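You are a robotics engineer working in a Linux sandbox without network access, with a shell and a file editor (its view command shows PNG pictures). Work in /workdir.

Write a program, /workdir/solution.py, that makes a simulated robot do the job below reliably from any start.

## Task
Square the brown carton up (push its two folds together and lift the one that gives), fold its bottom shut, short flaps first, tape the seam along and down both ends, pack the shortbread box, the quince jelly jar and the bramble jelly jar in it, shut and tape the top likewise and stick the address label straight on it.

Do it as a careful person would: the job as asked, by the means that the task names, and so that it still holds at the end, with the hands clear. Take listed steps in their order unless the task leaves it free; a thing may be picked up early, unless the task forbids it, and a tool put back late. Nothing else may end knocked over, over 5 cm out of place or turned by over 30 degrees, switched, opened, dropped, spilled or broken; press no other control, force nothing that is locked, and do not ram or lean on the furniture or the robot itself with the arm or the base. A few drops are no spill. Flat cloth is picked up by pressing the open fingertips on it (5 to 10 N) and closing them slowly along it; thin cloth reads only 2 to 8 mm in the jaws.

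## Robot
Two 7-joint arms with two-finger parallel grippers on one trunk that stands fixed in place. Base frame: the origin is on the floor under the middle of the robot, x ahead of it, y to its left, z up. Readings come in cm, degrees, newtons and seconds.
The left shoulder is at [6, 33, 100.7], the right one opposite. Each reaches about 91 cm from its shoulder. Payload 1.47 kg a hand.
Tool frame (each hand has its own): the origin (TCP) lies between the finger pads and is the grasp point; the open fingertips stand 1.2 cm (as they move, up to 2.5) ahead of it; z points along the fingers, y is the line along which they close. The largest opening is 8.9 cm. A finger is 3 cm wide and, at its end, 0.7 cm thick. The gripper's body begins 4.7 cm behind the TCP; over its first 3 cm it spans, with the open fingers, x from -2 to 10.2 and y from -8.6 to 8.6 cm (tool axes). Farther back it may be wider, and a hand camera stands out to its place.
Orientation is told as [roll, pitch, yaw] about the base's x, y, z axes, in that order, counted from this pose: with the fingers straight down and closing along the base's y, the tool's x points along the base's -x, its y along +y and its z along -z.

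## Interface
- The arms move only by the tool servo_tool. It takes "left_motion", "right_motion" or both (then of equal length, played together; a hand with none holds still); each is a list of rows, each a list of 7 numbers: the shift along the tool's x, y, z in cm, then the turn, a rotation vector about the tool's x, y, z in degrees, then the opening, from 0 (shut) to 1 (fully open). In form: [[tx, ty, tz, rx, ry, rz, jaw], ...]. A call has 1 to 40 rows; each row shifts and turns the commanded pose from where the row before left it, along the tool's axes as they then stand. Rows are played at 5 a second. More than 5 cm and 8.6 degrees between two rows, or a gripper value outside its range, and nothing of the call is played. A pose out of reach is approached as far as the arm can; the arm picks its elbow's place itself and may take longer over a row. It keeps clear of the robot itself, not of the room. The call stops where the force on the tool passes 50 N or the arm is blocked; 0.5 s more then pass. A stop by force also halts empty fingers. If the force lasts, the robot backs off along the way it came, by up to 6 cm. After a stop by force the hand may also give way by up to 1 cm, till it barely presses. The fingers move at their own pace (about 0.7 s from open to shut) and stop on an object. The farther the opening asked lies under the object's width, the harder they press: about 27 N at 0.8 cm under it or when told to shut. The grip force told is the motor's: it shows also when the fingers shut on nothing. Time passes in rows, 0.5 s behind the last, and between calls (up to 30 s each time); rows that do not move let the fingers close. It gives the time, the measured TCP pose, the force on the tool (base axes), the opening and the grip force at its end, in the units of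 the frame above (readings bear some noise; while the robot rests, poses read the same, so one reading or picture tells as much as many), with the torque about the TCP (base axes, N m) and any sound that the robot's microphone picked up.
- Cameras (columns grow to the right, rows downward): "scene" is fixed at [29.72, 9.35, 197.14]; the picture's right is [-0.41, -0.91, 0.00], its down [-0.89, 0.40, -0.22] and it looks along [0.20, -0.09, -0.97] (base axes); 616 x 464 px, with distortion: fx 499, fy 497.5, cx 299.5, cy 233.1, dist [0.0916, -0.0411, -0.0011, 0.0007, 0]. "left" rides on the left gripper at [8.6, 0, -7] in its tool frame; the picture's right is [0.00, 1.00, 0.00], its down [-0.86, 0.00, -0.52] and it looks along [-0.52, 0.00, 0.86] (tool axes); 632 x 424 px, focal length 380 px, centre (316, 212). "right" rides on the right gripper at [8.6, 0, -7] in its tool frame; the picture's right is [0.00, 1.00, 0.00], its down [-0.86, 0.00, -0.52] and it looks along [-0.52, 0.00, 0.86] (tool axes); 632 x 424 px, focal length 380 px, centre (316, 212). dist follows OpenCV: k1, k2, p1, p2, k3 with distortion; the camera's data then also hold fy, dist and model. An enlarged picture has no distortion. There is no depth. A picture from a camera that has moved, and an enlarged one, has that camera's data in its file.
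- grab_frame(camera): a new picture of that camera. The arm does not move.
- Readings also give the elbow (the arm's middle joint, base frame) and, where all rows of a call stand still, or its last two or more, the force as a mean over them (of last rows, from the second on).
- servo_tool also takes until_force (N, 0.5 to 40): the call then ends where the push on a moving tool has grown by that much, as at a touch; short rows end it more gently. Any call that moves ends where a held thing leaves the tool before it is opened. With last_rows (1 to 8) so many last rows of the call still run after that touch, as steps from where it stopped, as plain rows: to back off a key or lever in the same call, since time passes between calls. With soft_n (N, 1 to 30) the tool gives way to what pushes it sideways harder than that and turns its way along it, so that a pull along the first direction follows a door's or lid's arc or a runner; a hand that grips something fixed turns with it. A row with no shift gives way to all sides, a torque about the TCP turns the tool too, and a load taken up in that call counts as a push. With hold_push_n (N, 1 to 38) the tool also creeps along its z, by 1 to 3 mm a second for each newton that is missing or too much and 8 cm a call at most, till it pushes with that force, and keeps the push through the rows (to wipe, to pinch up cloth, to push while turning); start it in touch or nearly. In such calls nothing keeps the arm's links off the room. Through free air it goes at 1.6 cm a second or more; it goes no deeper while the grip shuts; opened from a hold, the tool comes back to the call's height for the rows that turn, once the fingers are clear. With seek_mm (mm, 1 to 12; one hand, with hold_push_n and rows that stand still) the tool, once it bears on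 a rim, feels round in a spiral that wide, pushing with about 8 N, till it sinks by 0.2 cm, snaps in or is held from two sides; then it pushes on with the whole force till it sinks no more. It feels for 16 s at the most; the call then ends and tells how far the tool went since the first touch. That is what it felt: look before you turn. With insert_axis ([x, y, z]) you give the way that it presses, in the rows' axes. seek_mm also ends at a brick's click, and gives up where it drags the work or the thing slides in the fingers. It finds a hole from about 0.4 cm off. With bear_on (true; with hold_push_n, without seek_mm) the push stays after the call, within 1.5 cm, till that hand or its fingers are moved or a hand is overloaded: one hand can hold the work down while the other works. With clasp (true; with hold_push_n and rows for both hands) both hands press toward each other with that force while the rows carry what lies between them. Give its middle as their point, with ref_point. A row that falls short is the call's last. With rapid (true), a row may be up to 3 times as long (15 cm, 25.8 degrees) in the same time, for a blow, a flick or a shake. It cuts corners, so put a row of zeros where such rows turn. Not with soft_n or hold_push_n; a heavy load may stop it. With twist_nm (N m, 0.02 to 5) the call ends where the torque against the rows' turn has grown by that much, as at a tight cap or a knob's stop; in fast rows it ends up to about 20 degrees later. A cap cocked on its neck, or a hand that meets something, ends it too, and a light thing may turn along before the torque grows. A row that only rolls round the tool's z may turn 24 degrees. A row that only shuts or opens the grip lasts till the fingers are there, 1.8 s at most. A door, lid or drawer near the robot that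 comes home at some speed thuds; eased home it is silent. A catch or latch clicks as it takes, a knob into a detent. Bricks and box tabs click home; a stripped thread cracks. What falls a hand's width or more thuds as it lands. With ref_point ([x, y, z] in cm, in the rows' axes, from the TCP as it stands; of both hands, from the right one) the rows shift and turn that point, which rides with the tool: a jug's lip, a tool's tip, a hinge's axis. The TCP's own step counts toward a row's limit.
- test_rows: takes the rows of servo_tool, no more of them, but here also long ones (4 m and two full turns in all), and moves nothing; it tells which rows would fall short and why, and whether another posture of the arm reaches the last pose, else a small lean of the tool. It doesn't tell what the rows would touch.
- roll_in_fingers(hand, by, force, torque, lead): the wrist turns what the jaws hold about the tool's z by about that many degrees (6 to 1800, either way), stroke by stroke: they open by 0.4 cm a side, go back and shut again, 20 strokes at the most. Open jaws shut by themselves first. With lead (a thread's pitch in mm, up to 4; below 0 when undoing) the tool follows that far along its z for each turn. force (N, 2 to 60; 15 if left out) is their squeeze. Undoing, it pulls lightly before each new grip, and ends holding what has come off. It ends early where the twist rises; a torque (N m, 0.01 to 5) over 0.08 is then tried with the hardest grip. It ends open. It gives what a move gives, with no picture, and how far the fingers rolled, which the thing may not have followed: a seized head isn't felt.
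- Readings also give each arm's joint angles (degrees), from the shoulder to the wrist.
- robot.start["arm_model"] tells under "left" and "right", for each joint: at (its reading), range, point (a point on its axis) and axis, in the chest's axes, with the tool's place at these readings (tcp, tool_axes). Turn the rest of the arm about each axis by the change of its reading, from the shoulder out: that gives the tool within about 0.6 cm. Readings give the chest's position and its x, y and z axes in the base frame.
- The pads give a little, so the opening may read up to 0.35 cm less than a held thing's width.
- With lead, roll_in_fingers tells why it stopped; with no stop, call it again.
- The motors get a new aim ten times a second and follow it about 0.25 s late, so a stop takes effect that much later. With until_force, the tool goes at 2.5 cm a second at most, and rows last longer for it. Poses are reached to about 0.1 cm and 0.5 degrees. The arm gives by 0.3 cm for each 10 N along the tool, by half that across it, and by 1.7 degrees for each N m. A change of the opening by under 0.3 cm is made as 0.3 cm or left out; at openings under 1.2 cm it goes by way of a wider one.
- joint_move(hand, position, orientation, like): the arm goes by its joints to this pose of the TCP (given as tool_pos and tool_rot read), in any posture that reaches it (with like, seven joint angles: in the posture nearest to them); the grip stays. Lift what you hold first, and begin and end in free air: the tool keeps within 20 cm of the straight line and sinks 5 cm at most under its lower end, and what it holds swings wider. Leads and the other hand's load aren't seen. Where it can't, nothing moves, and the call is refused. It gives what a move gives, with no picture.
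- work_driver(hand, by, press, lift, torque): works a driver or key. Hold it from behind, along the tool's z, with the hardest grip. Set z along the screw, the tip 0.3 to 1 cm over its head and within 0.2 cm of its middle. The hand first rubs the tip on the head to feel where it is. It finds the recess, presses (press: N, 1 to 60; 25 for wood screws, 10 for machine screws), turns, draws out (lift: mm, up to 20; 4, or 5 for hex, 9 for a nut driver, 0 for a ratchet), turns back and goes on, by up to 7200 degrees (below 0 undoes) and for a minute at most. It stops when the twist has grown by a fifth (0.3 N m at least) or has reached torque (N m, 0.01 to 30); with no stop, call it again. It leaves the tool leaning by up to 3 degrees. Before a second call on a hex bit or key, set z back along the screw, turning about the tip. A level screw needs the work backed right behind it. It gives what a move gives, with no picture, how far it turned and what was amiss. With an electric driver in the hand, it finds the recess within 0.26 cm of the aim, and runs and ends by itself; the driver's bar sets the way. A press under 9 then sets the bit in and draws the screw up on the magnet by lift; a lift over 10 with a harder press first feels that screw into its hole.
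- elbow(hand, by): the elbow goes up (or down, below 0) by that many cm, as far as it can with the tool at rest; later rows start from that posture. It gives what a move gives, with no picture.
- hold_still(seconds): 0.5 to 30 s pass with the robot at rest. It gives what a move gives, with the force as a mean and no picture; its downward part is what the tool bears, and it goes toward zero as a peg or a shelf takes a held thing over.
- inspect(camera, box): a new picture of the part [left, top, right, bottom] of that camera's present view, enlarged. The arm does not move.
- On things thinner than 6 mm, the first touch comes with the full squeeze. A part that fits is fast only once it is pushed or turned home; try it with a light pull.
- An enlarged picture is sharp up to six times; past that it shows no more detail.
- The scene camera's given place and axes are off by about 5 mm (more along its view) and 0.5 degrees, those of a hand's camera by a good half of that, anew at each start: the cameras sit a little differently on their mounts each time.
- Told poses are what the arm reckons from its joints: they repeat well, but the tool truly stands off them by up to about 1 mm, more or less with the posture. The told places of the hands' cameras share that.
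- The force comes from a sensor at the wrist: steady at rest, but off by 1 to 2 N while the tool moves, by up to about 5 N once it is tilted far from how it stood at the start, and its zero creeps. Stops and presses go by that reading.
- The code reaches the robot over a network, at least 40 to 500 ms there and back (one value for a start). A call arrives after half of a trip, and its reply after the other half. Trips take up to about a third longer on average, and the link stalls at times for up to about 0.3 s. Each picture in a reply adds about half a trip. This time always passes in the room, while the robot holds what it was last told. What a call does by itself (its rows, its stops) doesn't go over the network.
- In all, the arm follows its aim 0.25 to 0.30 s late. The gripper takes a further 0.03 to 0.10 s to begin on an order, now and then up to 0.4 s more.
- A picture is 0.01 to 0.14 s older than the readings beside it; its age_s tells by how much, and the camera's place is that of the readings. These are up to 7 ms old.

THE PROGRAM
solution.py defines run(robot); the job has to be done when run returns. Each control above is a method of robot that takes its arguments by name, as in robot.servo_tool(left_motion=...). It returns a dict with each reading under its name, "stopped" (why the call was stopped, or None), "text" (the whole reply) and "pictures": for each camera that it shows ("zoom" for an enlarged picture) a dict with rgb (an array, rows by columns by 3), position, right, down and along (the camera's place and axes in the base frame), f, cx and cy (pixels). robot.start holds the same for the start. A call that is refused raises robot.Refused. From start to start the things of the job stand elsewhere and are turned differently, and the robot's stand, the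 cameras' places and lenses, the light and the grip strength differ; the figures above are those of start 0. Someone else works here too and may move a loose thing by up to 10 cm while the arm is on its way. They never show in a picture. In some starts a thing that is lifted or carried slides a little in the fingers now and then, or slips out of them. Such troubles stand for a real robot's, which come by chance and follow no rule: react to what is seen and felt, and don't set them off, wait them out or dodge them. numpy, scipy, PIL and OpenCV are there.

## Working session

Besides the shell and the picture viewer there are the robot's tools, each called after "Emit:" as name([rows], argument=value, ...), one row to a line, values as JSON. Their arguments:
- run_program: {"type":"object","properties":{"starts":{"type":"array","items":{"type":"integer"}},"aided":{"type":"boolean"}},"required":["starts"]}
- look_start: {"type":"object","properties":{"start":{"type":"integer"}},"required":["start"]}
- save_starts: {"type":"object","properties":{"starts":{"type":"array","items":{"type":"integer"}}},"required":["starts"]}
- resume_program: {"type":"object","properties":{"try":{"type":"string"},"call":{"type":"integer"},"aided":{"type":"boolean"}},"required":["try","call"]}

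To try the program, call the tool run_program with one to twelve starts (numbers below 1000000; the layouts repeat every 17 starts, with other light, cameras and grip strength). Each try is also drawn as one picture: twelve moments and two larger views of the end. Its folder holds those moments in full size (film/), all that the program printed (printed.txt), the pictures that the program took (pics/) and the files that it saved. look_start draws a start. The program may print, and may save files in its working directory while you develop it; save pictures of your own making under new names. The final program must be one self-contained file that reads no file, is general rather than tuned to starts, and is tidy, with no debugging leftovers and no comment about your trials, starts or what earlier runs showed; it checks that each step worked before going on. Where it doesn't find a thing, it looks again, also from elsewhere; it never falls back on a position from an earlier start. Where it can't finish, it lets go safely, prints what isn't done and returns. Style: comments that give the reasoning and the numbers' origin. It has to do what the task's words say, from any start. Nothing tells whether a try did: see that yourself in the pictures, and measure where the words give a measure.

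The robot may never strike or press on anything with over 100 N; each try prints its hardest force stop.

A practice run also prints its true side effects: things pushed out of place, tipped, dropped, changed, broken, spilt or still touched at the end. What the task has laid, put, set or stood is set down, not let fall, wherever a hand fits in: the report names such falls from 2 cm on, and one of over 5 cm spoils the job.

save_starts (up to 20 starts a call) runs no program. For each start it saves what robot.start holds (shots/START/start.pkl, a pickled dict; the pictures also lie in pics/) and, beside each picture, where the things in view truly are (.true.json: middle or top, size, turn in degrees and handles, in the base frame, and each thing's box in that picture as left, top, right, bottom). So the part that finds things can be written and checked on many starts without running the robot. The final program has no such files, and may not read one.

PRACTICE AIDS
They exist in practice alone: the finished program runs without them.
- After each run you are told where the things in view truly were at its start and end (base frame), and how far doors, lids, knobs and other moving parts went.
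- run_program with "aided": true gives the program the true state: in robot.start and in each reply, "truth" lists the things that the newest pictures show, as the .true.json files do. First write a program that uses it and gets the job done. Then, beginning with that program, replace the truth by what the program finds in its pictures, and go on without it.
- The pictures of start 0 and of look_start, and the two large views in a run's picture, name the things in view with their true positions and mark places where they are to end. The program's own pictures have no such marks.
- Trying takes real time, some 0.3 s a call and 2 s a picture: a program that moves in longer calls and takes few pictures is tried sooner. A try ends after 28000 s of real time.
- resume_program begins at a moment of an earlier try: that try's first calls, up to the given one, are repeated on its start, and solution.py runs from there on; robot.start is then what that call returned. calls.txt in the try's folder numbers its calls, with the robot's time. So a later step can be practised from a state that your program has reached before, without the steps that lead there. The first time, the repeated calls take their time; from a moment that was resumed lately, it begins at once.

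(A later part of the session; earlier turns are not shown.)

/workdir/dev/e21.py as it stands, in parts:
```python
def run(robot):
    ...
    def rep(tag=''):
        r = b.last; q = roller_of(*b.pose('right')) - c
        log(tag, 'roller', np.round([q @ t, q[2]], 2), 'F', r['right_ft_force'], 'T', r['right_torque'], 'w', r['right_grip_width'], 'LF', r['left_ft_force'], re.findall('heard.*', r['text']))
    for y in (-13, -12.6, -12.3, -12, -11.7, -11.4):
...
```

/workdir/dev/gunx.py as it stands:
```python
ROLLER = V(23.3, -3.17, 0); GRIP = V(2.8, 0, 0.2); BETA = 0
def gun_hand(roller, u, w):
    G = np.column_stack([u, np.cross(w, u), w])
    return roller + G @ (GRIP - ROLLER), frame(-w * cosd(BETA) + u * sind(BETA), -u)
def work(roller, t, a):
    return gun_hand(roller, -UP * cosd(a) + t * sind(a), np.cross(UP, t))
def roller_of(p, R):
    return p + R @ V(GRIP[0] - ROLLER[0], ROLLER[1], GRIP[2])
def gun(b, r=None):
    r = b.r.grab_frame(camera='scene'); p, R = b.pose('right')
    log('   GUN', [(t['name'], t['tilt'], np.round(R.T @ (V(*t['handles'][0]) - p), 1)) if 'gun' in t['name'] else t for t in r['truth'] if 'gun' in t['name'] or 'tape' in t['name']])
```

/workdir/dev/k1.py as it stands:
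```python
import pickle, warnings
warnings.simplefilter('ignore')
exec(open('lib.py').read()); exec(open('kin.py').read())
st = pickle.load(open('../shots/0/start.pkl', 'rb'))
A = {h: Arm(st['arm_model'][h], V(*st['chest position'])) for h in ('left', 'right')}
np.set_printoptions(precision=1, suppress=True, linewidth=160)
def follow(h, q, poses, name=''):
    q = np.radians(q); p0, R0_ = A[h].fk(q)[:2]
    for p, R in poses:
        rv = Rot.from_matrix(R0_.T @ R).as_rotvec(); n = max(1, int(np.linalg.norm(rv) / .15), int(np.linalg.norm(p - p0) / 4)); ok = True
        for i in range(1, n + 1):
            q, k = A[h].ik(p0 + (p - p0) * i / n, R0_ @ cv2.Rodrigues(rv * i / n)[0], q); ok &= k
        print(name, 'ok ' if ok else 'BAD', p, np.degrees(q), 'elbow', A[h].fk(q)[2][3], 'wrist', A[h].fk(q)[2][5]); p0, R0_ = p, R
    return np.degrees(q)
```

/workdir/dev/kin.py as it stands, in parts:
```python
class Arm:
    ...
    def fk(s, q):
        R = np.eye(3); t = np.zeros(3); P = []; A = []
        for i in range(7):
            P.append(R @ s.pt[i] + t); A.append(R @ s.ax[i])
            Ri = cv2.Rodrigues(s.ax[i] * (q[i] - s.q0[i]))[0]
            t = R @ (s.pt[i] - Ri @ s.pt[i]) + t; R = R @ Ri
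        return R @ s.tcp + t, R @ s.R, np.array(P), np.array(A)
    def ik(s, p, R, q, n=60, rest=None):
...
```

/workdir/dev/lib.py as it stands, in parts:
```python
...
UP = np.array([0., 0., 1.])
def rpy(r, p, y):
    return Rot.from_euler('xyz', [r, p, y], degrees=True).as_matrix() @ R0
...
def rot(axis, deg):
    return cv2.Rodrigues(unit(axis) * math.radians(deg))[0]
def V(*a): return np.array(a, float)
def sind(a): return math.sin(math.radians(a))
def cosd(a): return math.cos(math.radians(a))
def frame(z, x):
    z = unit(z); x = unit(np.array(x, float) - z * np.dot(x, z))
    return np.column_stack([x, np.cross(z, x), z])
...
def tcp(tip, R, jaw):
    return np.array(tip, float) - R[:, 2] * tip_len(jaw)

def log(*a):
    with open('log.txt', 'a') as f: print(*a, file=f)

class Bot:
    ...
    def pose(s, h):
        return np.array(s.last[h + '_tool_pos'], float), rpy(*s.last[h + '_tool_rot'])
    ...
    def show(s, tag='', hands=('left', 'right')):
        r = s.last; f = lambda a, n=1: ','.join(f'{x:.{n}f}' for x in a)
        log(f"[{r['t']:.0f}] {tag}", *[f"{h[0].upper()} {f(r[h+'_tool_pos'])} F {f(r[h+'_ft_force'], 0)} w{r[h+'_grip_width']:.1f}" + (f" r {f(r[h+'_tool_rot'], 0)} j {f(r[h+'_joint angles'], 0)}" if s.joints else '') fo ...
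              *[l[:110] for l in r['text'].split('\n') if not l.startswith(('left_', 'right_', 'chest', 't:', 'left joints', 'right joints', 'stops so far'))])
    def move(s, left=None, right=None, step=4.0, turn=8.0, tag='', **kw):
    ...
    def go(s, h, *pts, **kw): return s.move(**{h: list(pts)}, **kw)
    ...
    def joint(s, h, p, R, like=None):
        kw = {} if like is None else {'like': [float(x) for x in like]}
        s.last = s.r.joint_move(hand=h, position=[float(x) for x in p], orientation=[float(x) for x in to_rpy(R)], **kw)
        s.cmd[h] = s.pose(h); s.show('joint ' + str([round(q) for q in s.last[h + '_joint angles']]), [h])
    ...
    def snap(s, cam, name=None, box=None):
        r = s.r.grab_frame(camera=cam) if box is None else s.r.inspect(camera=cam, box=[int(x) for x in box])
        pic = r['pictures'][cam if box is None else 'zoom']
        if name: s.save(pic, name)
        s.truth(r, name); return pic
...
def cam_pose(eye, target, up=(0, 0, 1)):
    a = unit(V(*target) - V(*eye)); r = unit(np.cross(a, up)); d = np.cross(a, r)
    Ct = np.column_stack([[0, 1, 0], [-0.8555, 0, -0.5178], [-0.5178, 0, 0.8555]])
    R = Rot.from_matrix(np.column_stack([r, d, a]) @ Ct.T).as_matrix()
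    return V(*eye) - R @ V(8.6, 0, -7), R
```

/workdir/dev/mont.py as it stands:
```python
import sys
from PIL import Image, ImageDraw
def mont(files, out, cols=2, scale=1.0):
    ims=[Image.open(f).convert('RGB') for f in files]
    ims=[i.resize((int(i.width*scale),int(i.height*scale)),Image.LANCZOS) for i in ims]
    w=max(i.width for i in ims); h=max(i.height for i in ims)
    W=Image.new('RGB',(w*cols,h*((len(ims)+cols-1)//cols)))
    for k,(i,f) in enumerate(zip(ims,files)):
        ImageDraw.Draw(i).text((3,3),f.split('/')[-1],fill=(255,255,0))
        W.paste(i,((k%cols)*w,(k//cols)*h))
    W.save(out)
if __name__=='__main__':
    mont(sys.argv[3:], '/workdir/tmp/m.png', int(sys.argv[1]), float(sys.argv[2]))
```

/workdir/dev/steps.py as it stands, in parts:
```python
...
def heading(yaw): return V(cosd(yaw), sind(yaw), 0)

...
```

```bash
cd /workdir; dev/pr; cd runs/$(ls runs | tail -1); python3 ../../dev/mont.py 2 1 z3.png l3.png
```

```text
-13 roller [-12.99  -4.47] F [-0.1, 0.3, -4.2] T [-0.19, -0.01, 0.0] w 2.18 LF [-0.8, -5.0, 26.1] []
-12.6 roller [-12.61  -4.5 ] F [0.3, 0.8, -4.0] T [-0.18, 0.01, -0.07] w 2.18 LF [-0.5, -4.8, 26.1] []
-12.3 roller [-12.24  -4.48] F [-0.3, 1.0, -4.0] T [-0.19, 0.03, -0.1] w 2.18 LF [-0.9, -4.8, 26.6] []
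-12 roller [-12.2   -4.59] F [-0.3, -1.8, -3.6] T [-0.44, 0.05, -0.05] w 2.18 LF [-0.7, -4.7, 26.1] ['heard: rip']
-11.7 roller [-12.12  -4.73] F [-0.5, -3.9, -3.5] T [-0.65, 0.05, -0.03] w 2.18 LF [-1.3, -3.9, 26.4] []
-11.4 roller [-12.04  -4.82] F [-0.3, -5.4, -3.2] T [-0.79, 0.06, -0.08] w 2.18 LF [-1.2, -3.3, 26.8] []
   T g1 55.2 3.2 84.7 -89.0 90 bbf=90 fbf=90 lbf=90 lw=87 rbf=90
   GUN [('red tape gun', 91, array([2.9, 0.1, 0.2]))]
-3.5 roller [-11.94  -3.85] F [0.2, -3.9, -4.3] T [-0.79, -0.01, -0.11] w 2.18 LF [-1.7, -2.4, 26.9] []
-2.5 roller [-11.93  -2.95] F [-0.1, -3.6, -4.2] T [-0.79, 0.07, -0.11] w 2.18 LF [-1.4, -2.0, 27.1] ['heard: rip']
-1.5 roller [-11.89  -1.94] F [-0.2, -3.5, -4.4] T [-0.77, 0.03, -0.12] w 2.18 LF [-1.7, -2.0, 27.1] []
-0.5 roller [-11.89  -0.84] F [-0.2, -3.2, -4.2] T [-0.72, 0.06, -0.1] w 2.18 LF [-1.5, -2.1, 26.8] ['heard: rip']
(-11.4, 0.2, 42) roller [-11.86  -0.1 ] F [-0.1, -3.3, -3.6] T [-0.68, 0.02, -0.17] w 2.18 LF [-1.8, -2.4, 27.0] []
(-11.1, 0.7, 38) roller [-11.47   0.57] F [-0.4, -3.9, -2.4] T [-0.53, 0.01, -0.04] w 2.18 LF [-0.7, -4.0, 26.1] ['heard: rip']
(-10.6, 1.0, 35) roller [-10.45   1.16] F [0.0, 0.5, -2.1] T [0.13, 0.05, 0.01] w 2.18 LF [-0.5, -4.7, 25.8] []
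(-10, 1.1, 35) roller [-9.96  1.17] F [0.1, 0.3, -2.7] T [-0.06, 0.11, -0.03] w 2.18 LF [-0.8, -4.3, 26.0] []
(-9, 1.1, 35) roller [-8.9   1.13] F [-0.1, 0.6, -1.6] T [0.18, 0.13, -0.01] w 2.18 LF [-0.6, -4.7, 26.0] []
(-8, 1.0, 35) roller [-8.06  1.04] F [0.4, -0.3, 1.3] T [0.54, 0.06, -0.05] w 2.18 LF [-0.8, -4.7, 25.9] ['heard: rip']
(-6, 1.0, 35) roller [-6.03  0.99] F [0.1, -0.4, 1.9] T [0.59, 0.11, -0.02] w 2.18 LF [-0.6, -4.5, 25.6] ['heard: rip']
(-4, 1.0, 35) roller [-3.94  1.01] F [0.2, -0.5, 1.7] T [0.57, 0.13, 0.01] w 2.18 LF [-0.5, -4.8, 25.9] ['heard: rip']
   T g3 55.2 3.2 84.6 -89.0 90 bbf=90 fbf=90 lbf=90 lw=87 rbf=90
   GUN [('red tape gun', 91, array([2.8, 0.1, 0.2]))]
   T z3 55.2 3.2 84.6 -89.0 90 bbf=90 fbf=90 lbf=90 lw=87 rbf=90
   T l3 55.2 3.2 84.6 -89.0 90 bbf=90 fbf=90 lbf=90 lw=87 rbf=90
```

View /workdir/tmp/m.png

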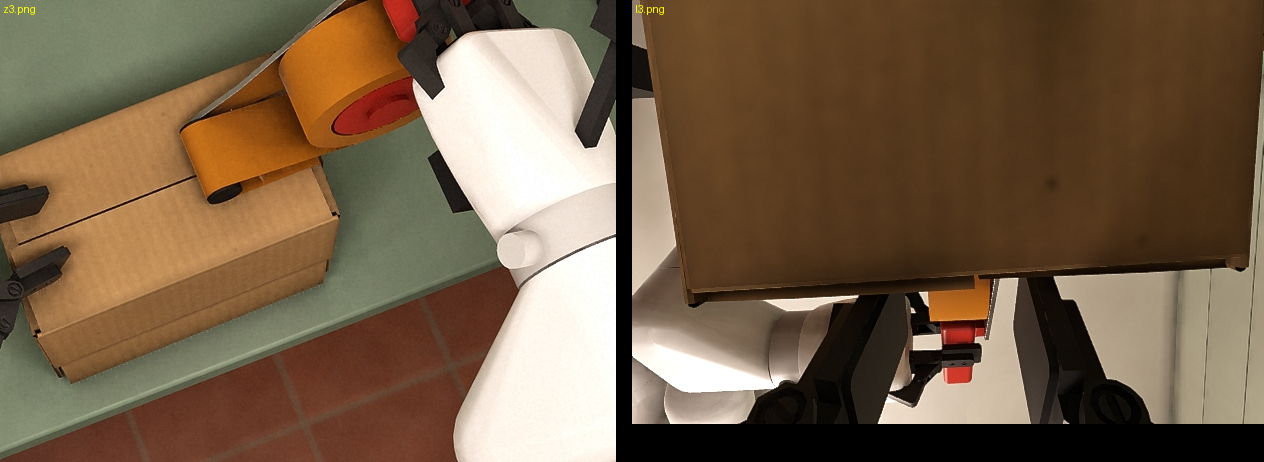

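```bash
cd /workdir/dev
cat > e22.py <<'E'
def run(robot):
    b = Bot(robot); b.verbose = False; b.holding = True
    c = V(61.35, 2.9, 89.55); t = heading(91)
    b.cmd['right'] = work(c + t * -4 + UP * 1., t, 35)
    def rep(tag=''):
        r = b.last; q = roller_of(*b.pose('right')) - c
        log(tag, 'roller', np.round([q @ t, q[2]], 2), 'F', r['right_ft_force'], 'T', r['right_torque'][0], 'w', r['right_grip_width'], re.findall('heard.*', r['text']))
    b.go('right', work(c + t * 1 + UP * 1., t, 25), step=1, turn=3); rep()
    b.holding = False
    p, R = b.cmd['left']; b.go('left', (p + UP * 4, R), (p + UP * 6 + Y * 8, R), (V(55, 38, 104), rpy(0, 20, 180))); b.snap('scene')
    b.joints = True; b.joint('left', *cam_pose(V(74, 42, 100), V(61, 12, 88)))
    b.holding = True
    b.snap('left', 'a0')
    for y, z, a in ((6, 1, 10), (10, 1, 0), (10.9, 1.0, -5), (11.5, .75, -10), (11.9, .3, -15), (12., -.5, -20), (12., -1.5, -20), (12., -3, -20), (12, -4.5, -20)):
        b.go('right', work(c + t * y + UP * z, t, a), step=.7, turn=3); rep((y, z, a))
        if z in (-.5, -4.5): b.snap('left', f'a{-z:.0f}1')
    b.show()
    for a in (-30, -38, -45):
        b.go('right', work(c + t * y + UP * z, t, a), step=.7, turn=3); rep((y, z, a)); b.snap('left', f'b{-a}')
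    b.show()
E
./mk steps.py gunx.py e22.py; tail -2 ../runs/037_start17/calls.txt
```

```text
109 175.3 s inspect
110 175.8 s grab_frame
```

Emit:
resume_program(try="037_start17", call=110, aided=true)

```text
start 17: the program crashed; ended at 184 s after 4 calls; force stops 0; side effects: parcel gun is still touched; picture: runs/038_start17/film.png
truly, at the start (base frame, cm): brown carton middle [69.4, 10.8, 74.2], turned -93.0 degrees; shortbread box middle [64.6, 41.2, 76.2], turned -163.0 degrees; brown carton inside top [65.5, 11.0, 80.3], turned -93.0 degrees; quince jelly jar middle [55.6, 31.9, 77.0], turned -65.0 degrees; bramble jelly jar middle [71.6, 27.9, 77.0], turned -4.0 degrees; address label middle [62.9, -43.2, 81.5], turned -75.0 degrees; brown carton right bottom flap middle [61.4, -5.4, 74.4], turned to -0.0 degrees (shut 90.0, open 0.0); brown carton back bottom flap middle [61.3, -0.9, 75.0], turned to 0.0 degrees (shut 90.0, open 0.0); brown carton left bottom flap middle [62.4, 15.6, 74.8], turned to 0.0 degrees (shut 90.0, open 0.0); brown carton front bottom flap middle [61.8, 11.1, 74.2], turned to 0.0 degrees (shut 90.0, open 0.0); brown carton back wall middle [68.9, -1.2, 75.0], turned to 178.0 degrees (shut 90.0, open 0.0); brown carton left wall middle [69.6, 15.3, 74.8], turned to 2.0 degrees (shut 90.0, open 0.0); red tape gun middle [71.9, -23.8, 76.9], turned 5.0 degrees; brown carton back top flap middle [76.5, -1.5, 75.0], turned to 0.0 degrees (shut 90.0, open 0.0); brown carton left top flap middle [76.9, 15.0, 74.8], turned to 0.0 degrees (shut 90.0, open 0.0)
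truly, at the end (base frame, cm): brown carton middle [55.1, 3.2, 84.6], turned -89.0 degrees; shortbread box middle [64.6, 41.2, 76.2], turned -163.0 degrees; brown carton inside top [61.3, 3.3, 88.6], turned -89.0 degrees; quince jelly jar middle [55.6, 31.9, 77.0], turned -65.0 degrees; bramble jelly jar middle [71.6, 27.9, 77.0], turned -4.0 degrees; address label middle [62.9, -43.2, 81.5], turned -75.0 degrees; red tape gun middle [61.6, -6.4, 101.0], turned 89.0 degrees; brown carton back bottom flap middle [64.4, 2.7, 89.2], turned to 90.3 degrees (shut 90.0, open 0.0); brown carton front bottom flap middle [58.2, 3.2, 89.2], turned to 90.4 degrees (shut 90.0, open 0.0); brown carton back wall middle [67.5, 2.8, 84.6], turned to 93.2 degrees (shut 90.0, open 0.0); brown carton left bottom flap middle [61.0, 10.6, 88.8], turned to 90.0 degrees (shut 90.0, open 0.0); brown carton left wall middle [61.1, 13.7, 84.6], turned to 86.8 degrees (shut 90.0, open 0.0); brown carton front top flap middle [55.2, 3.2, 77.0], turned to 1.0 degrees (shut 90.0, open 0.0)
truly, parts that move: brown carton right bottom flap turns from 90 (shut) to 0 (open) degrees: -0 at the start, -0 to 90 on the way, 90 at the end; brown carton back bottom flap turns from 90 (shut) to 0 (open) degrees: 0 at the start, 0 to 90.4 on the way, 90.3 at the end; brown carton left bottom flap turns from 90 (shut) to 0 (open) degrees: 0 at the start, 0 to 90 on the way, 90 at the end; brown carton front bottom flap turns from 90 (shut) to 0 (open) degrees: 0 at the start, 0 to 90.4 on the way, 90.4 at the end; brown carton back wall turns from 90 (shut) to 0 (open) degrees: 178 at the start, 93.2 to 178 on the way, 93.2 at the end; brown carton left wall turns from 90 (shut) to 0 (open) degrees: 2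 at the start, 2 to 86.8 on the way, 86.8 at the end; brown carton back top flap turns from 90 (shut) to 0 (open) degrees: 0 at the start, 0 to 0 on the way, 0 at the end; brown carton left top flap turns from 90 (shut) to 0 (open) degrees: 0 at the start, 0 to 0 on the way, 0 at the end
Traceback (most recent call last):
  File "solution.py", line 254, in run
    b.joints = True; b.joint('left', *cam_pose(V(74, 42, 100), V(61, 12, 88)))
                     ~~~~~~~^^^^^^^^^^^^^^^^^^^^^^^^^^^^^^^^^^^^^^^^^^^^^^^^^^
  File "solution.py", line 83, in joint
    s.last = s.r.joint_move(hand=h, position=[float(x) for x in p], orientation=[float(x) for x in to_rpy(R)], **kw)
             ~~~~~~~~~~~~~~^^^^^^^^^^^^^^^^^^^^^^^^^^^^^^^^^^^^^^^^^^^^^^^^^^^^^^^^^^^^^^^^^^^^^^^^^^^^^^^^^^^^^^^^^
Refused: it found no way there; nothing moved
```

```bash
cd /workdir; dev/pr; cd runs/$(ls runs | tail -1); python3 ../../dev/mont.py 3 .7 a*.png b*.png
```

```text
 roller [1.11 1.03] F [0.0, 0.1, 1.1] T 0.53 w 2.18 ['heard: rip, rip']
   T  55.1 3.2 84.6 -89.0 90 bbf=90 fbf=90 lbf=90 lw=87Traceback (most recent call last):
  File "/workdir/runs/038_start17/../../dev/mont.py", line 13, in <module>
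    mont(sys.argv[3:], '/workdir/tmp/m.png', int(sys.argv[1]), float(sys.argv[2]))
    ~~~~^^^^^^^^^^^^^^^^^^^^^^^^^^^^^^^^^^^^^^^^^^^^^^^^^^^^^^^^^^^^^^^^^^^^^^^^^^
  File "/workdir/runs/038_start17/../../dev/mont.py", line 4, in mont
    ims=[Image.open(f).convert('RGB') for f in files]
         ~~~~~~~~~~^^^
    fp = builtins.open(filename, "rb")
FileNotFoundError: [Errno 2] No such file or directory: 'a*.png'
```

View /workdir/tmp/m.png

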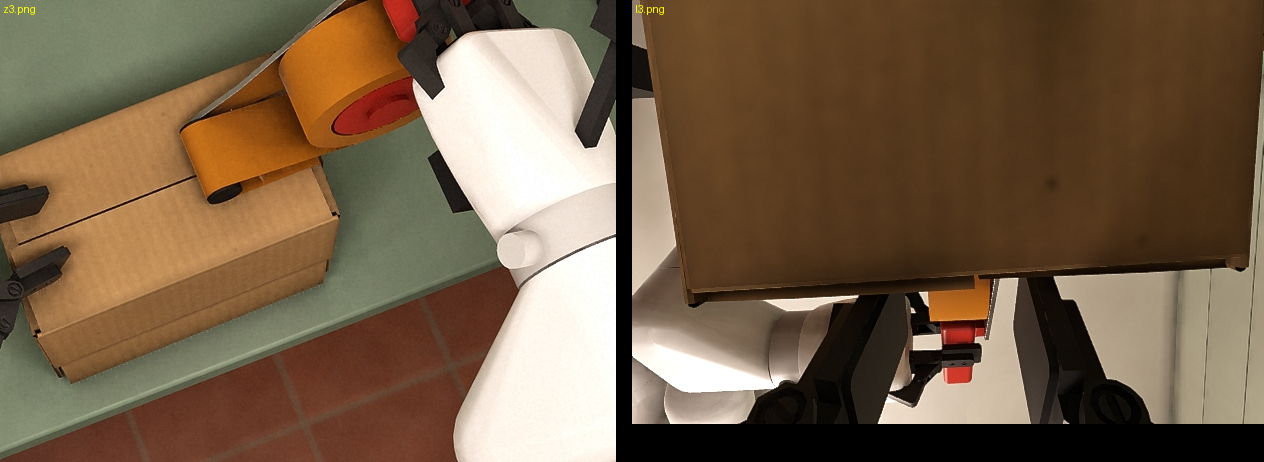

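```bash
cd /workdir/dev; python3 - <<'E'
s=open('e22.py').read()
s=s.replace("b.joints = True; b.joint('left', *cam_pose(V(74, 42, 100), V(61, 12, 88)))","b.joints = True; b.go('left', cam_pose(V(74, 54, 100), V(61, 12, 88), (1, 0, 0))); b.show()")
s=s.replace("b.snap('left', 'a0')","B = (190, 90, 440, 330); b.snap('left', 'a0', B)").replace("f'a{-z:.0f}1')","f'a{-z:.0f}1', B)").replace("f'b{-a}')","f'b{-a}', B)")
open('e22.py','w').write(s)
E
./mk steps.py gunx.py e22.py
```

```text
(no output)
```

Emit:
resume_program(try="037_start17", call=110, aided=true)

```text
start 17: the program ran to its end; ended at 208 s after 22 calls; force stops 0; side effects: parcel gun is still touched; picture: runs/039_start17/film.png
truly, at the start (base frame, cm): brown carton middle [69.4, 10.8, 74.2], turned -93.0 degrees; shortbread box middle [64.6, 41.2, 76.2], turned -163.0 degrees; brown carton inside top [65.5, 11.0, 80.3], turned -93.0 degrees; quince jelly jar middle [55.6, 31.9, 77.0], turned -65.0 degrees; bramble jelly jar middle [71.6, 27.9, 77.0], turned -4.0 degrees; address label middle [62.9, -43.2, 81.5], turned -75.0 degrees; brown carton right bottom flap middle [61.4, -5.4, 74.4], turned to -0.0 degrees (shut 90.0, open 0.0); brown carton back bottom flap middle [61.3, -0.9, 75.0], turned to 0.0 degrees (shut 90.0, open 0.0); brown carton left bottom flap middle [62.4, 15.6, 74.8], turned to 0.0 degrees (shut 90.0, open 0.0); brown carton front bottom flap middle [61.8, 11.1, 74.2], turned to 0.0 degrees (shut 90.0, open 0.0); brown carton back wall middle [68.9, -1.2, 75.0], turned to 178.0 degrees (shut 90.0, open 0.0); brown carton left wall middle [69.6, 15.3, 74.8], turned to 2.0 degrees (shut 90.0, open 0.0); red tape gun middle [71.9, -23.8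, 76.9], turned 5.0 degrees; brown carton back top flap middle [76.5, -1.5, 75.0], turned to 0.0 degrees (shut 90.0, open 0.0); brown carton left top flap middle [76.9, 15.0, 74.8], turned to 0.0 degrees (shut 90.0, open 0.0)
truly, at the end (base frame, cm): brown carton middle [54.0, 2.1, 84.6], turned -88.0 degrees; shortbread box middle [64.6, 41.2, 76.2], turned -163.0 degrees; brown carton inside top [60.2, 2.3, 88.6], turned -88.0 degrees; quince jelly jar middle [55.6, 31.9, 77.0], turned -65.0 degrees; bramble jelly jar middle [71.6, 27.9, 77.0], turned -4.0 degrees; address label middle [62.9, -43.2, 81.5], turned -75.0 degrees; red tape gun middle [60.6, 13.9, 102.5], turned -106.0 degrees; brown carton left bottom flap middle [59.8, 9.6, 88.8], turned to 90.1 degrees (shut 90.0, open 0.0); brown carton left wall middle [59.8, 12.7, 84.6], turned to 86.8 degrees (shut 90.0, open 0.0); brown carton front bottom flap middle [57.1, 2.2, 89.2], turned to 90.4 degrees (shut 90.0, open 0.0); brown carton back bottom flap middle [63.3, 1.8, 89.2], turned to 90.2 degrees (shut 90.0, open 0.0); brown carton back wall middle [66.4, 1.9, 84.6], turned to 93.2 degrees (shut 90.0, open 0.0); brown carton right bottom flap middle [60.6, -5.6, 88.8], turned to 90.1 degrees (shut 90.0, open 0.0); brown carton left top flap middle [59.8, 12.7, 77.4], turned to -0.0 degrees (shut 90.0, open 0.0); brown carton right wall middle [60.6, -8.7, 84.6], turned to 86.8 degrees (shut 90.0, open 0.0); brown carton back top flap middle [66.4, 1.9, 77.0], turned to -1.2 degrees (shut 90.0, open 0.0)
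truly, parts that move: brown carton right bottom flap turns from 90 (shut) to 0 (open) degrees: -0 at the start, -0 to 90.1 on the way, 90.1 at the end; brown carton back bottom flap turns from 90 (shut) to 0 (open) degrees: 0 at the start, 0 to 90.4 on the way, 90.2 at the end; brown carton left bottom flap turns from 90 (shut) to 0 (open) degrees: 0 at the start, 0 to 90.1 on the way, 90.1 at the end; brown carton front bottom flap turns from 90 (shut) to 0 (open) degrees: 0 at the start, 0 to 90.5 on the way, 90.4 at the end; brown carton back wall turns from 90 (shut) to 0 (open) degrees: 178 at the start, 93.2 to 178 on the way, 93.2 at the end; brown carton left wall turns from 90 (shut) to 0 (open) degrees: 2 at the start, 2 to 86.8 on the way, 86.8 at the end; brown carton back top flap turns from 90 (shut) to 0 (open) degrees: 0 at the start, -1.3 to 0 on the way, -1.2 at the end; brown carton left top flap turns from 90 (shut) to 0 (open) degrees: 0 at the start, 0 to 0 on the way, -0 at the end
```

```bash
cd /workdir; dev/pr; cd runs/$(ls runs | tail -1); python3 ../../dev/mont.py 3 .7 a*.png b*.png
```

```text
 roller [1.11 1.03] F [0.0, 0.1, 1.1] T 0.53 w 2.18 ['heard: rip, rip']
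   T  55.1 3.2 84.6 -89.0 90 bbf=90 fbf=90 lbf=90 lw=87
[186]  L 67.1,45.8,96.5 F -1,-2,-2 w4.1 r 73,4,-166 j -30,47,-6,71,70,100,-37 R 61.3,-7.6,107.7 F -0,0,2 w2.2 r -91,64,90 j 10,30,38,122,42,-77,-10
   T a0 55.1 3.2 84.6 -89.0 90 bbf=90 fbf=90 lbf=90 lw=87
(6, 1, 10) roller [6.02 1.1 ] F [-0.5, -0.4, 4.4] T 0.47 w 2.18 ['heard: rip, rip, rip']
(10, 1, 0) roller [9.93 1.2 ] F [0.3, -0.1, 5.3] T 0.27 w 2.18 ['heard: rip, rip']
(10.9, 1.0, -5) roller [10.86  1.18] F [0.5, 0.3, 5.0] T 0.23 w 2.18 []
(11.5, 0.75, -10) roller [11.44  1.15] F [0.4, 0.7, 8.1] T 0.2 w 2.18 []
(11.9, 0.3, -15) roller [11.54  1.18] F [0.4, 1.1, 12.6] T -0.06 w 2.18 []
[200]  R 60.7,16.8,111.3 F 0,1,12 w2.2 r 94,75,-85 j 66,68,-15,31,98,-57,-95 right hand out of reach, approached as far as the arm can: row 1 (row 1: the arm is stretched; short by 0.6 cm
(12.0, -0.5, -20) roller [11.58  1.17] F [0.2, 1.0, 12.0] T -0.03 w 2.18 []
   T a01 55.1 3.9 85.3 -89.0 90 bbf=90 fbf=90 lbf=90 lw=87
[202]  R 60.6,17.1,111.3 F 0,1,17 w2.2 r 95,74,-84 j 65,70,-10,27,94,-59,-97 right hand out of reach, approached as far as the arm can: row 2 (row 2: the arm is stretched; short by 0.7 cm
(12.0, -1.5, -20) roller [11.55  1.17] F [0.5, 1.4, 17.0] T -0.07 w 2.18 []
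[203]  R 60.6,17.1,111.2 F 1,2,24 w2.2 r 96,74,-83 j 65,70,-10,28,94,-59,-97 right hand out of reach, approached as far as the arm can: row 2 (row 2: the arm is stretched; short by 0.8 cm
(12.0, -3, -20) roller [11.47  1.13] F [1.3, 2.0, 24.0] T -0.21 w 2.18 []
[204]  R 60.7,17.4,107.7 F 0,0,-2 w2.2 r 89,72,-90 j 64,71,-6,30,90,-60,-95 right hand out of reach, approached as far as the arm can: row 3 (row 3: the arm is stretched; short by 0.7 cm heard: snap
(12, -4.5, -20) roller [11.31 -2.39] F [0.3, 0.1, -1.7] T 0.01 w 2.18 ['heard: snap']
   T a41 54.0 2.1 84.6 -88.0 90 bbf=90 fbf=90 lbf=90 lw=87
[204]  L 67.1,45.7,96.5 F -1,-2,-2 w4.1 r 73,4,-166 j -30,47,-6,71,70,100,-37 R 60.7,17.4,107.7 F 0,0,-2 w2.2 r 89,72,-90 j 64,71,-6,30,90,-60,-95 right hand out of reach, approached as far as the arm can: row 3 (row 3: the arm is
[205]  R 60.7,17.5,107.7 F 0,0,-2 w2.2 r 89,73,-90 j 64,71,-6,30,90,-60,-95 right hand out of reach, approached as far as the arm can: row 1 (row 1: the arm is stretched; short by 0.6 cm
(12, -4.5, -30) roller [11.49 -2.37] F [0.0, 0.5, -1.6] T 0.1 w 2.18 []
   T b30 54.0 2.1 84.6 -88.0 90 bbf=90 fbf=90 lbf=90 lw=87
[207]  R 60.7,17.5,107.7 F 1,2,1 w2.2 r 89,72,-90 j 64,71,-6,30,90,-60,-95 right hand out of reach, approached as far as the arm can: row 1 (row 1: the arm is stretched; short by 0.6 cm
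(12, -4.5, -38) roller [11.47 -2.39] F [0.8, 1.7, 1.2] T 0.2 w 2.18 []
   T b38 54.0 2.1 84.6 -88.0 90 bbf=90 fbf=90 lbf=90 lw=87
[208]  R 60.7,17.5,107.6 F 1,3,3 w2.2 r 88,72,-90 j 64,71,-6,30,90,-60,-96 right hand out of reach, approached as far as the arm can: row 1 (row 1: the arm is stretched; short by 0.6 cm
(12, -4.5, -45) roller [11.28 -2.44] F [1.1, 2.7, 3.3] T 0.25 w 2.18 []
   T b45 54.0 2.1 84.6 -88.0 90 bbf=90 fbf=90 lbf=90 lw=87
[208]  L 67.1,45.7,96.5 F -1,-2,-2 w4.1 r 73,4,-166 j -30,47,-6,71,70,100,-37 R 60.7,17.5,107.6 F 1,3,3 w2.2 r 88,72,-90 j 64,71,-6,30,90,-60,-96 right hand out of reach, approached as far as the arm can: row 1 (row 1: the arm is 
```

View /workdir/tmp/m.png

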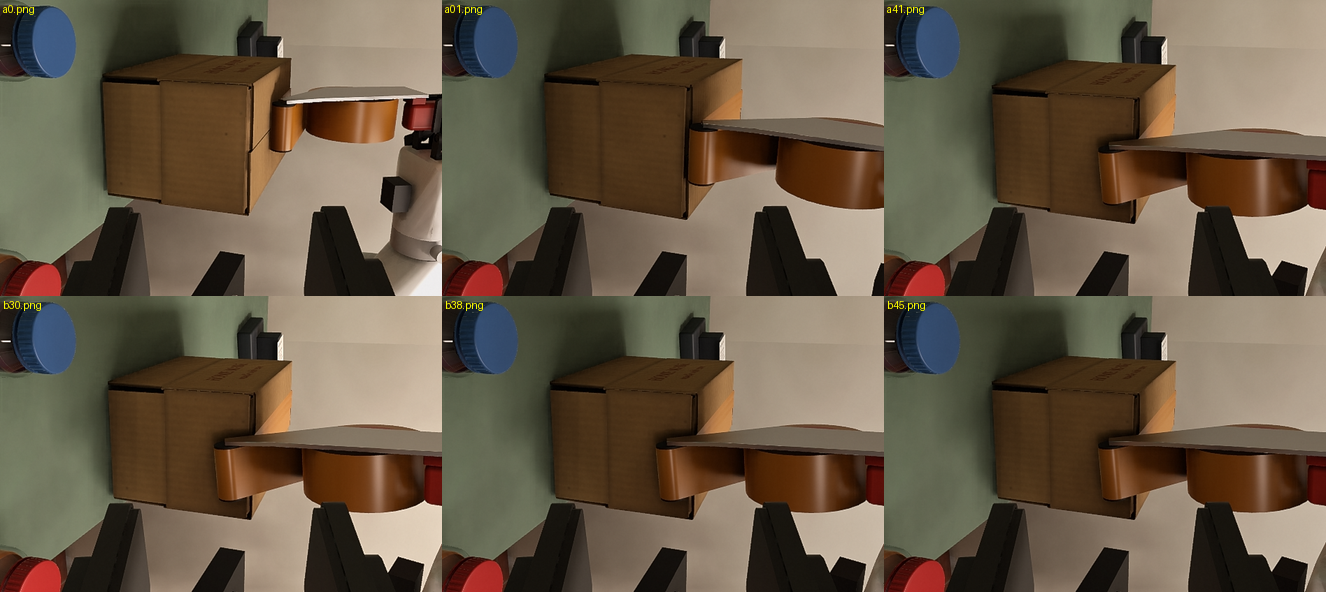

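```bash
cd /workdir/dev
cat > e23.py <<'E'
def run(robot):
    b = Bot(robot); b.joints = True; b.holding = True
    c = V(61.35, 2.9, 89.55)
    p, R = b.cmd['left']
    # the commanded pose lies under the measured one by the press
    for k in (1, 2, 3, 4):
        Q = rot(UP, 9 * k)
        b.go('left', (c + V(.5, -.5, 0) * k + Q @ (p - c), Q @ R), step=1, turn=3); b.snap('scene', f'r{k}')
E
./mk steps.py gunx.py e23.py
```

```text
(no output)
```

Emit:
resume_program(try="034_start17", call=75, aided=true)

```text
start 17: the program ran to its end; ended at 131 s after 8 calls; force stops 0; side effects: parcel back bottom is still touched; parcel front bottom is still touched; picture: runs/040_start17/film.png
truly, at the start (base frame, cm): brown carton middle [69.4, 10.8, 74.2], turned -93.0 degrees; shortbread box middle [64.6, 41.2, 76.2], turned -163.0 degrees; brown carton inside top [65.5, 11.0, 80.3], turned -93.0 degrees; quince jelly jar middle [55.6, 31.9, 77.0], turned -65.0 degrees; bramble jelly jar middle [71.6, 27.9, 77.0], turned -4.0 degrees; address label middle [62.9, -43.2, 81.5], turned -75.0 degrees; brown carton right bottom flap middle [61.4, -5.4, 74.4], turned to -0.0 degrees (shut 90.0, open 0.0); brown carton back bottom flap middle [61.3, -0.9, 75.0], turned to 0.0 degrees (shut 90.0, open 0.0); brown carton left bottom flap middle [62.4, 15.6, 74.8], turned to 0.0 degrees (shut 90.0, open 0.0); brown carton front bottom flap middle [61.8, 11.1, 74.2], turned to 0.0 degrees (shut 90.0, open 0.0); brown carton back wall middle [68.9, -1.2, 75.0], turned to 178.0 degrees (shut 90.0, open 0.0); brown carton left wall middle [69.6, 15.3, 74.8], turned to 2.0 degrees (shut 90.0, open 0.0); red tape gun middle [71.9, -23.8, 76.9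], turned 5.0 degrees; brown carton back top flap middle [76.5, -1.5, 75.0], turned to 0.0 degrees (shut 90.0, open 0.0); brown carton left top flap middle [76.9, 15.0, 74.8], turned to 0.0 degrees (shut 90.0, open 0.0)
truly, at the end (base frame, cm): brown carton middle [53.2, 1.0, 84.5], turned -88.0 degrees; shortbread box middle [64.6, 41.2, 76.2], turned -163.0 degrees; brown carton inside top [59.3, 1.2, 88.5], turned -88.0 degrees; quince jelly jar middle [55.6, 31.9, 77.0], turned -65.0 degrees; bramble jelly jar middle [71.6, 27.9, 77.0], turned -4.0 degrees; address label middle [62.9, -43.2, 81.5], turned -75.0 degrees; brown carton left bottom flap middle [58.9, 8.5, 88.8], turned to 90.0 degrees (shut 90.0, open 0.0); brown carton left wall middle [58.9, 11.6, 84.6], turned to 86.7 degrees (shut 90.0, open 0.0); brown carton front bottom flap middle [56.2, 1.1, 89.2], turned to 88.8 degrees (shut 90.0, open 0.0); brown carton back bottom flap middle [62.5, 0.7, 89.1], turned to 90.4 degrees (shut 90.0, open 0.0); brown carton back wall middle [65.6, 0.8, 84.6], turned to 93.3 degrees (shut 90.0, open 0.0); brown carton right bottom flap middle [59.8, -6.7, 88.8], turned to 90.0 degrees (shut 90.0, open 0.0); brown carton front top flap middle [53.8, 1.0, 77.0], turned to 11.2 degrees (shut 90.0, open 0.0); label stand middle [65.5, -42.5, 77.7], turned -75.0 degrees; red tape gun middle [71.9, -23.8, 76.9], turned 5.0 degrees; leaflet middle [98.7, 16.6, 87.3], turned -87.0 degrees
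truly, parts that move: brown carton right bottom flap turns from 90 (shut) to 0 (open) degrees: -0 at the start, -0 to 90.1 on the way, 90 at the end; brown carton back bottom flap turns from 90 (shut) to 0 (open) degrees: 0 at the start, 0 to 90.4 on the way, 90.4 at the end; brown carton left bottom flap turns from 90 (shut) to 0 (open) degrees: 0 at the start, 0 to 90 on the way, 90 at the end; brown carton front bottom flap turns from 90 (shut) to 0 (open) degrees: 0 at the start, 0 to 90.4 on the way, 88.8 at the end; brown carton back wall turns from 90 (shut) to 0 (open) degrees: 178 at the start, 93.2 to 178 on the way, 93.3 at the end; brown carton left wall turns from 90 (shut) to 0 (open) degrees: 2 at the start, 2 to 86.8 on the way, 86.7 at the end; brown carton back top flap turns from 90 (shut) to 0 (open) degrees: 0 at the start, 0 to 0 on the way, 0 at the end; brown carton left top flap turns from 90 (shut) to 0 (open) degrees: 0 at the start, 0 to 0 on the way, 0 at the end
```

```bash
cd /workdir; dev/pr
```

```text
[125]  L 59.9,12.3,91.4 F 2,-0,24 w4.4 r 8,-67,-87 j -2,22,5,116,83,62,43
   T r1 55.0 3.1 84.6 -89.0 90 bbf=90 fbf=90 lbf=90 lw=87 rbf=90
[127]  L 59.2,11.8,91.3 F 4,4,20 w4.4 r 9,-66,-78 j -0,16,7,124,95,53,40
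   T r2 54.5 3.1 84.6 -89.0 90 bbf=90 fbf=90 ftf=7 lbf=90 lw=87 rbf=90
[128]  L 58.3,10.5,91.3 F 4,3,19 w4.4 r 10,-67,-70 j 2,12,9,130,109,45,35
   T r3 53.8 2.1 84.6 -88.0 90 bbf=90 fbf=89 ftf=10 lbf=90 lw=87 rbf=90
[130]  L 57.6,9.1,91.3 F 3,4,21 w4.4 r 10,-67,-61 j 6,9,11,132,127,37,27
   T r4 53.2 1.0 84.5 -88.0 90 bbf=90 fbf=89 ftf=11 lbf=90 lw=87 rbf=90
```

```bash
cd /workdir/dev
cat > k4.py <<'E'
exec(open('k1.py').read()); exec(open('steps.py').read()); exec(open('gunx.py').read())
def chk(h, poses, q=(0,0,0,105,0,75,0)):
    q = np.radians(q); p0, R0_ = A[h].fk(q)[:2]; out = []
    for p, R in poses:
        rv = Rot.from_matrix(R0_.T @ R).as_rotvec(); n = max(1, int(np.linalg.norm(rv) / .15), int(np.linalg.norm(p - p0) / 4)); ok = True
        for i in range(1, n + 1):
            q, k = A[h].ik(p0 + (p - p0) * i / n, R0_ @ cv2.Rodrigues(rv * i / n)[0], q); ok &= k
        d = np.degrees(q); out.append(f"{'' if ok else 'X'}{d[3]:.0f}/{d[4]:.0f}/{d[5]:.0f}/{d[6]:.0f}"); p0, R0_ = p, R
    return ' '.join(out)
def hands(m, yaw, pitch, gap, toe, jaw=.4):
    e = heading(yaw); far = np.cross(UP, e); out = []
    for o, to in zip((-e, e), toe):
        d = -UP * cosd(pitch) + far * sind(pitch); R = frame(d * cosd(to) - o * sind(to), o)
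        out.append((tcp(m + o * (10.85 + gap) + R[:, 0] * 1.5, R, jaw), R))
    return out
if __name__ == '__main__':
  for top in (89.55, 83.8):
   for y0, x, y, phi in ((16, 62, 11, 130), (16, 62, 11, 140), (3, 62, 1, 124), (3, 62, 1, 135), (-19, 61, -19, 105), (-19, 62, -19, 125)):
    c = V(x, y, top); t = heading(phi); print(top, c[:2], phi)
    P = [(V(58,-32,108), rpy(0,45,180)), (V(62,-28,110), rpy(0,90,180)), work(c - t * 14 - UP * 4.5, t, 35), work(c - t * 11 +UP*1.2, t, 30), work(c + t * 11 +UP*1.2, t, -30), work(c + t * 12 -UP*7, t, -52)]
    print('   gun', chk('right', P))
    for pitch, toe in ((50, 30), (50, 45)):
        H = [hands(V(61, y0, top - 4), -90, pitch, 2, (toe, toe)), hands(V(x, y, top - 4), phi - 180, pitch, 2, (toe, toe))]
        print('   clasp', pitch, toe, 'L', chk('left', [h[0] for h in H]), 'R', chk('right', [h[1] for h in H]))
E
python3 k4.py
```

```text
89.55 [62. 11.] 130
   gun 138/-2/16/3 144/14/-64/-15 89/-51/-26/13 97/-37/-31/11 100/30/-56/-67 87/30/-65/-85
   clasp 50 30 L 133/106/37/-25 X150/172/27/-90 R 110/161/12/-51 84/65/42/1
   clasp 50 45 L 126/92/57/-20 X152/172/34/-59 R 115/133/26/-35 65/60/65/6
89.55 [62. 11.] 140
   gun 138/-2/16/3 144/14/-64/-15 73/-65/9/-10 79/-72/1/9 115/11/-53/-49 108/15/-68/-72
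   clasp 50 30 L 133/106/37/-25 X159/172/36/-93 R 110/161/12/-51 65/54/55/7
   clasp 50 45 L 126/92/57/-20 X157/172/38/-70 R 115/133/26/-35 X32/12/75/24
89.55 [62.  1.] 124
   gun 138/-2/16/3 144/14/-64/-15 99/-56/-34/23 108/-43/-37/19 115/29/-62/-65 103/28/-75/-85
   clasp 50 30 L 130/127/25/-33 X132/172/8/-6 R 125/139/20/-40 97/73/47/-7
   clasp 50 45 L 129/108/44/-24 X144/172/33/-63 R 126/116/39/-26 81/67/67/-3
89.55 [62.  1.] 135
   gun 138/-2/16/3 144/14/-64/-15 86/-72/11/-4 90/-81/4/15 128/-165/53/52 X129/-172/63/77
   clasp 50 30 L 130/127/25/-33 X125/172/-8/10 R 125/139/20/-40 80/62/58/-3
   clasp 50 45 L 129/108/44/-24 X151/172/40/-76 R 126/116/39/-26 54/58/81/5
89.55 [ 61. -19.] 105
   gun 138/-2/16/3 144/14/-64/-15 118/-54/-54/34 126/-46/-53/33 130/36/-72/-65 117/32/-87/-86
   clasp 50 30 L 105/164/10/-50 108/172/5/-20 R 132/101/40/-24 118/83/52/-18
   clasp 50 45 L 110/137/23/-37 X118/172/24/-49 R 124/88/59/-20 105/74/71/-14
89.55 [ 62. -19.] 125
   gun 138/-2/16/3 144/14/-64/-15 53/-108/-50/91 76/-103/-42/79 150/-2/-63/-37 145/6/-89/-83
   clasp 50 30 L 105/164/10/-50 91/172/-21/9 R 132/101/40/-24 89/66/69/-12
   clasp 50 45 L 110/137/23/-37 X111/172/5/14 R 124/88/59/-20 66/60/89/-5
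83.8 [62. 11.] 130
   gun 138/-2/16/3 144/14/-64/-15 85/-58/-28/15 96/-41/-35/9 100/24/-62/-66 83/25/-68/-84
   clasp 50 30 L 131/113/39/-36 X143/172/20/5 R 110/167/18/-58 82/69/41/-5
   clasp 50 45 L 124/95/56/-28 X152/172/46/-61 R 113/138/30/-44 62/61/63/2
83.8 [62. 11.] 140
   gun 138/-2/16/3 144/14/-64/-15 72/-66/11/-18 79/-76/2/4 114/8/-61/-53 103/11/-73/-75
   clasp 50 30 L 131/113/39/-36 X136/172/4/20 R 110/167/18/-58 63/58/54/2
   clasp 50 45 L 124/95/56/-28 X158/172/50/-67 R 113/138/30/-44 X29/11/74/20
83.8 [62.  1.] 124
   gun 138/-2/16/3 144/14/-64/-15 96/-59/-38/22 107/-44/-41/15 115/24/-70/-64 99/24/-79/-84
   clasp 50 30 L 128/135/30/-45 X132/172/14/6 R 124/146/26/-50 95/76/45/-14
   clasp 50 45 L 126/113/45/-33 X145/172/43/-61 R 124/121/40/-36 79/67/65/-7
83.8 [62.  1.] 135
   gun 138/-2/16/3 144/14/-64/-15 41/-106/-44/87 74/-98/-30/61 129/7/-67/-56 118/9/-82/-80
   clasp 50 30 L 128/135/30/-45 X124/172/-3/20 R 124/146/26/-50 79/64/56/-7
   clasp 50 45 L 126/113/45/-33 X151/172/48/-67 R 124/121/40/-36 50/57/79/2
83.8 [ 61. -19.] 105
   gun 138/-2/16/3 144/14/-64/-15 116/-55/-57/28 126/-45/-57/25 130/30/-80/-62 113/29/-91/-82
   clasp 50 30 L 106/170/17/-57 108/172/11/-12 R 130/108/42/-34 116/87/51/-25
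   clasp 50 45 L 109/142/27/-46 X118/172/32/-51 R 122/92/59/-27 103/75/68/-19
83.8 [ 62. -19.] 125
   gun 138/-2/16/3 144/14/-64/-15 50/-106/-52/86 78/-100/-43/69 150/-1/-74/-52 X140/0/-92/-84
   clasp 50 30 L 106/170/17/-57 91/172/-18/16 R 130/108/42/-34 88/67/66/-16
   clasp 50 45 L 109/142/27/-46 X109/172/9/25 R 122/92/59/-27 63/60/86/-8
```

```bash
cd /workdir/dev; cat >> steps.py <<'E'

def clasp_hands(m, yaw, gap, pitch=(15, 50), toe=(40, 35), jaw=.4):
    e = heading(yaw); far = np.cross(UP, e); out = []
    for o, pi, to in zip((-e, e), pitch, toe):
        d = -UP * cosd(pi) + far * sind(pi); R = frame(d * cosd(to) - o * sind(to), o)
        out.append((tcp(m + o * (10.85 + gap) + R[:, 0] * 1.5, R, jaw), R, jaw))
    return out

def carry(b, m, yaw, m1, yaw1, squeeze=.6):
    """m: the point between the short walls that the fingertips press toward"""
    def play(states, **kw):
        H = [clasp_hands(*s) for s in states]; return b.move(left=[h[0] for h in H], right=[h[1] for h in H], **kw)
    play([(m + UP * 14, yaw, 4), (m + UP * 3, yaw, 2.5), (m, yaw, 1.5)])
    play([(m, yaw, -squeeze)], step=.8); b.snap('scene', 'ca0')
    play([(m + (m1 - m) * k + UP, yaw + (yaw1 - yaw) * k, -squeeze) for k in np.linspace(0, 1, 6)] + [(m1 - UP * .1, yaw1, -squeeze)], step=1.5); b.snap('scene', 'ca1')
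    play([(m1, yaw1, 1)], step=.7)
    play([(m1, yaw1, 2.5), (m1 + UP * 14, yaw1, 4)]); b.snap('scene', 'ca2')

def hold_flaps(b, c, t, press=1.0):
    R = frame(-UP * cosd(40) - t * sind(40), t)
    def at(y, z): return tcp(c + t * y + UP * z - R[:, 0] * 1.5, R, .5), R, .5
    b.go('left', at(10, 10), at(9, 5)); b.go('left', at(9, -press), step=1); b.snap('scene', 'hold')

def true_pose(b):
    """from the truth: the middle between the walls, the yaw"""
    c = b.T['brown carton']; e = heading(c['yaw']); far = np.cross(UP, e)
    w = b.T['left wall']['now']
    return V(*c['centre']) + far * 6.175 + e * 6 * cosd(w) * 0, c['yaw']
E
cat > e24.py <<'E'
def run(robot):
    b = Bot(robot); b.joints = True
    p, R = b.cmd['left']; b.go('left', (p + UP * 4, R), (p + UP * 7 + Y * 7, R), (V(50, 28, 102), rpy(0, 0, 180))); b.snap('scene', 'rel')
    m, yaw = true_pose(b); log(m, yaw)
    carry(b, V(*m[:2], 85), yaw, V(62, 1, 85), -56)
    m, yaw = true_pose(b); log(m, yaw)
    b.go('right', (V(50, -28, 104), rpy(0, 0, 180), 1))
    hold_flaps(b, V(*m[:2], 89.55), heading(yaw + 180))
E
./mk steps.py gunx.py e24.py
```

```text
(no output)
```

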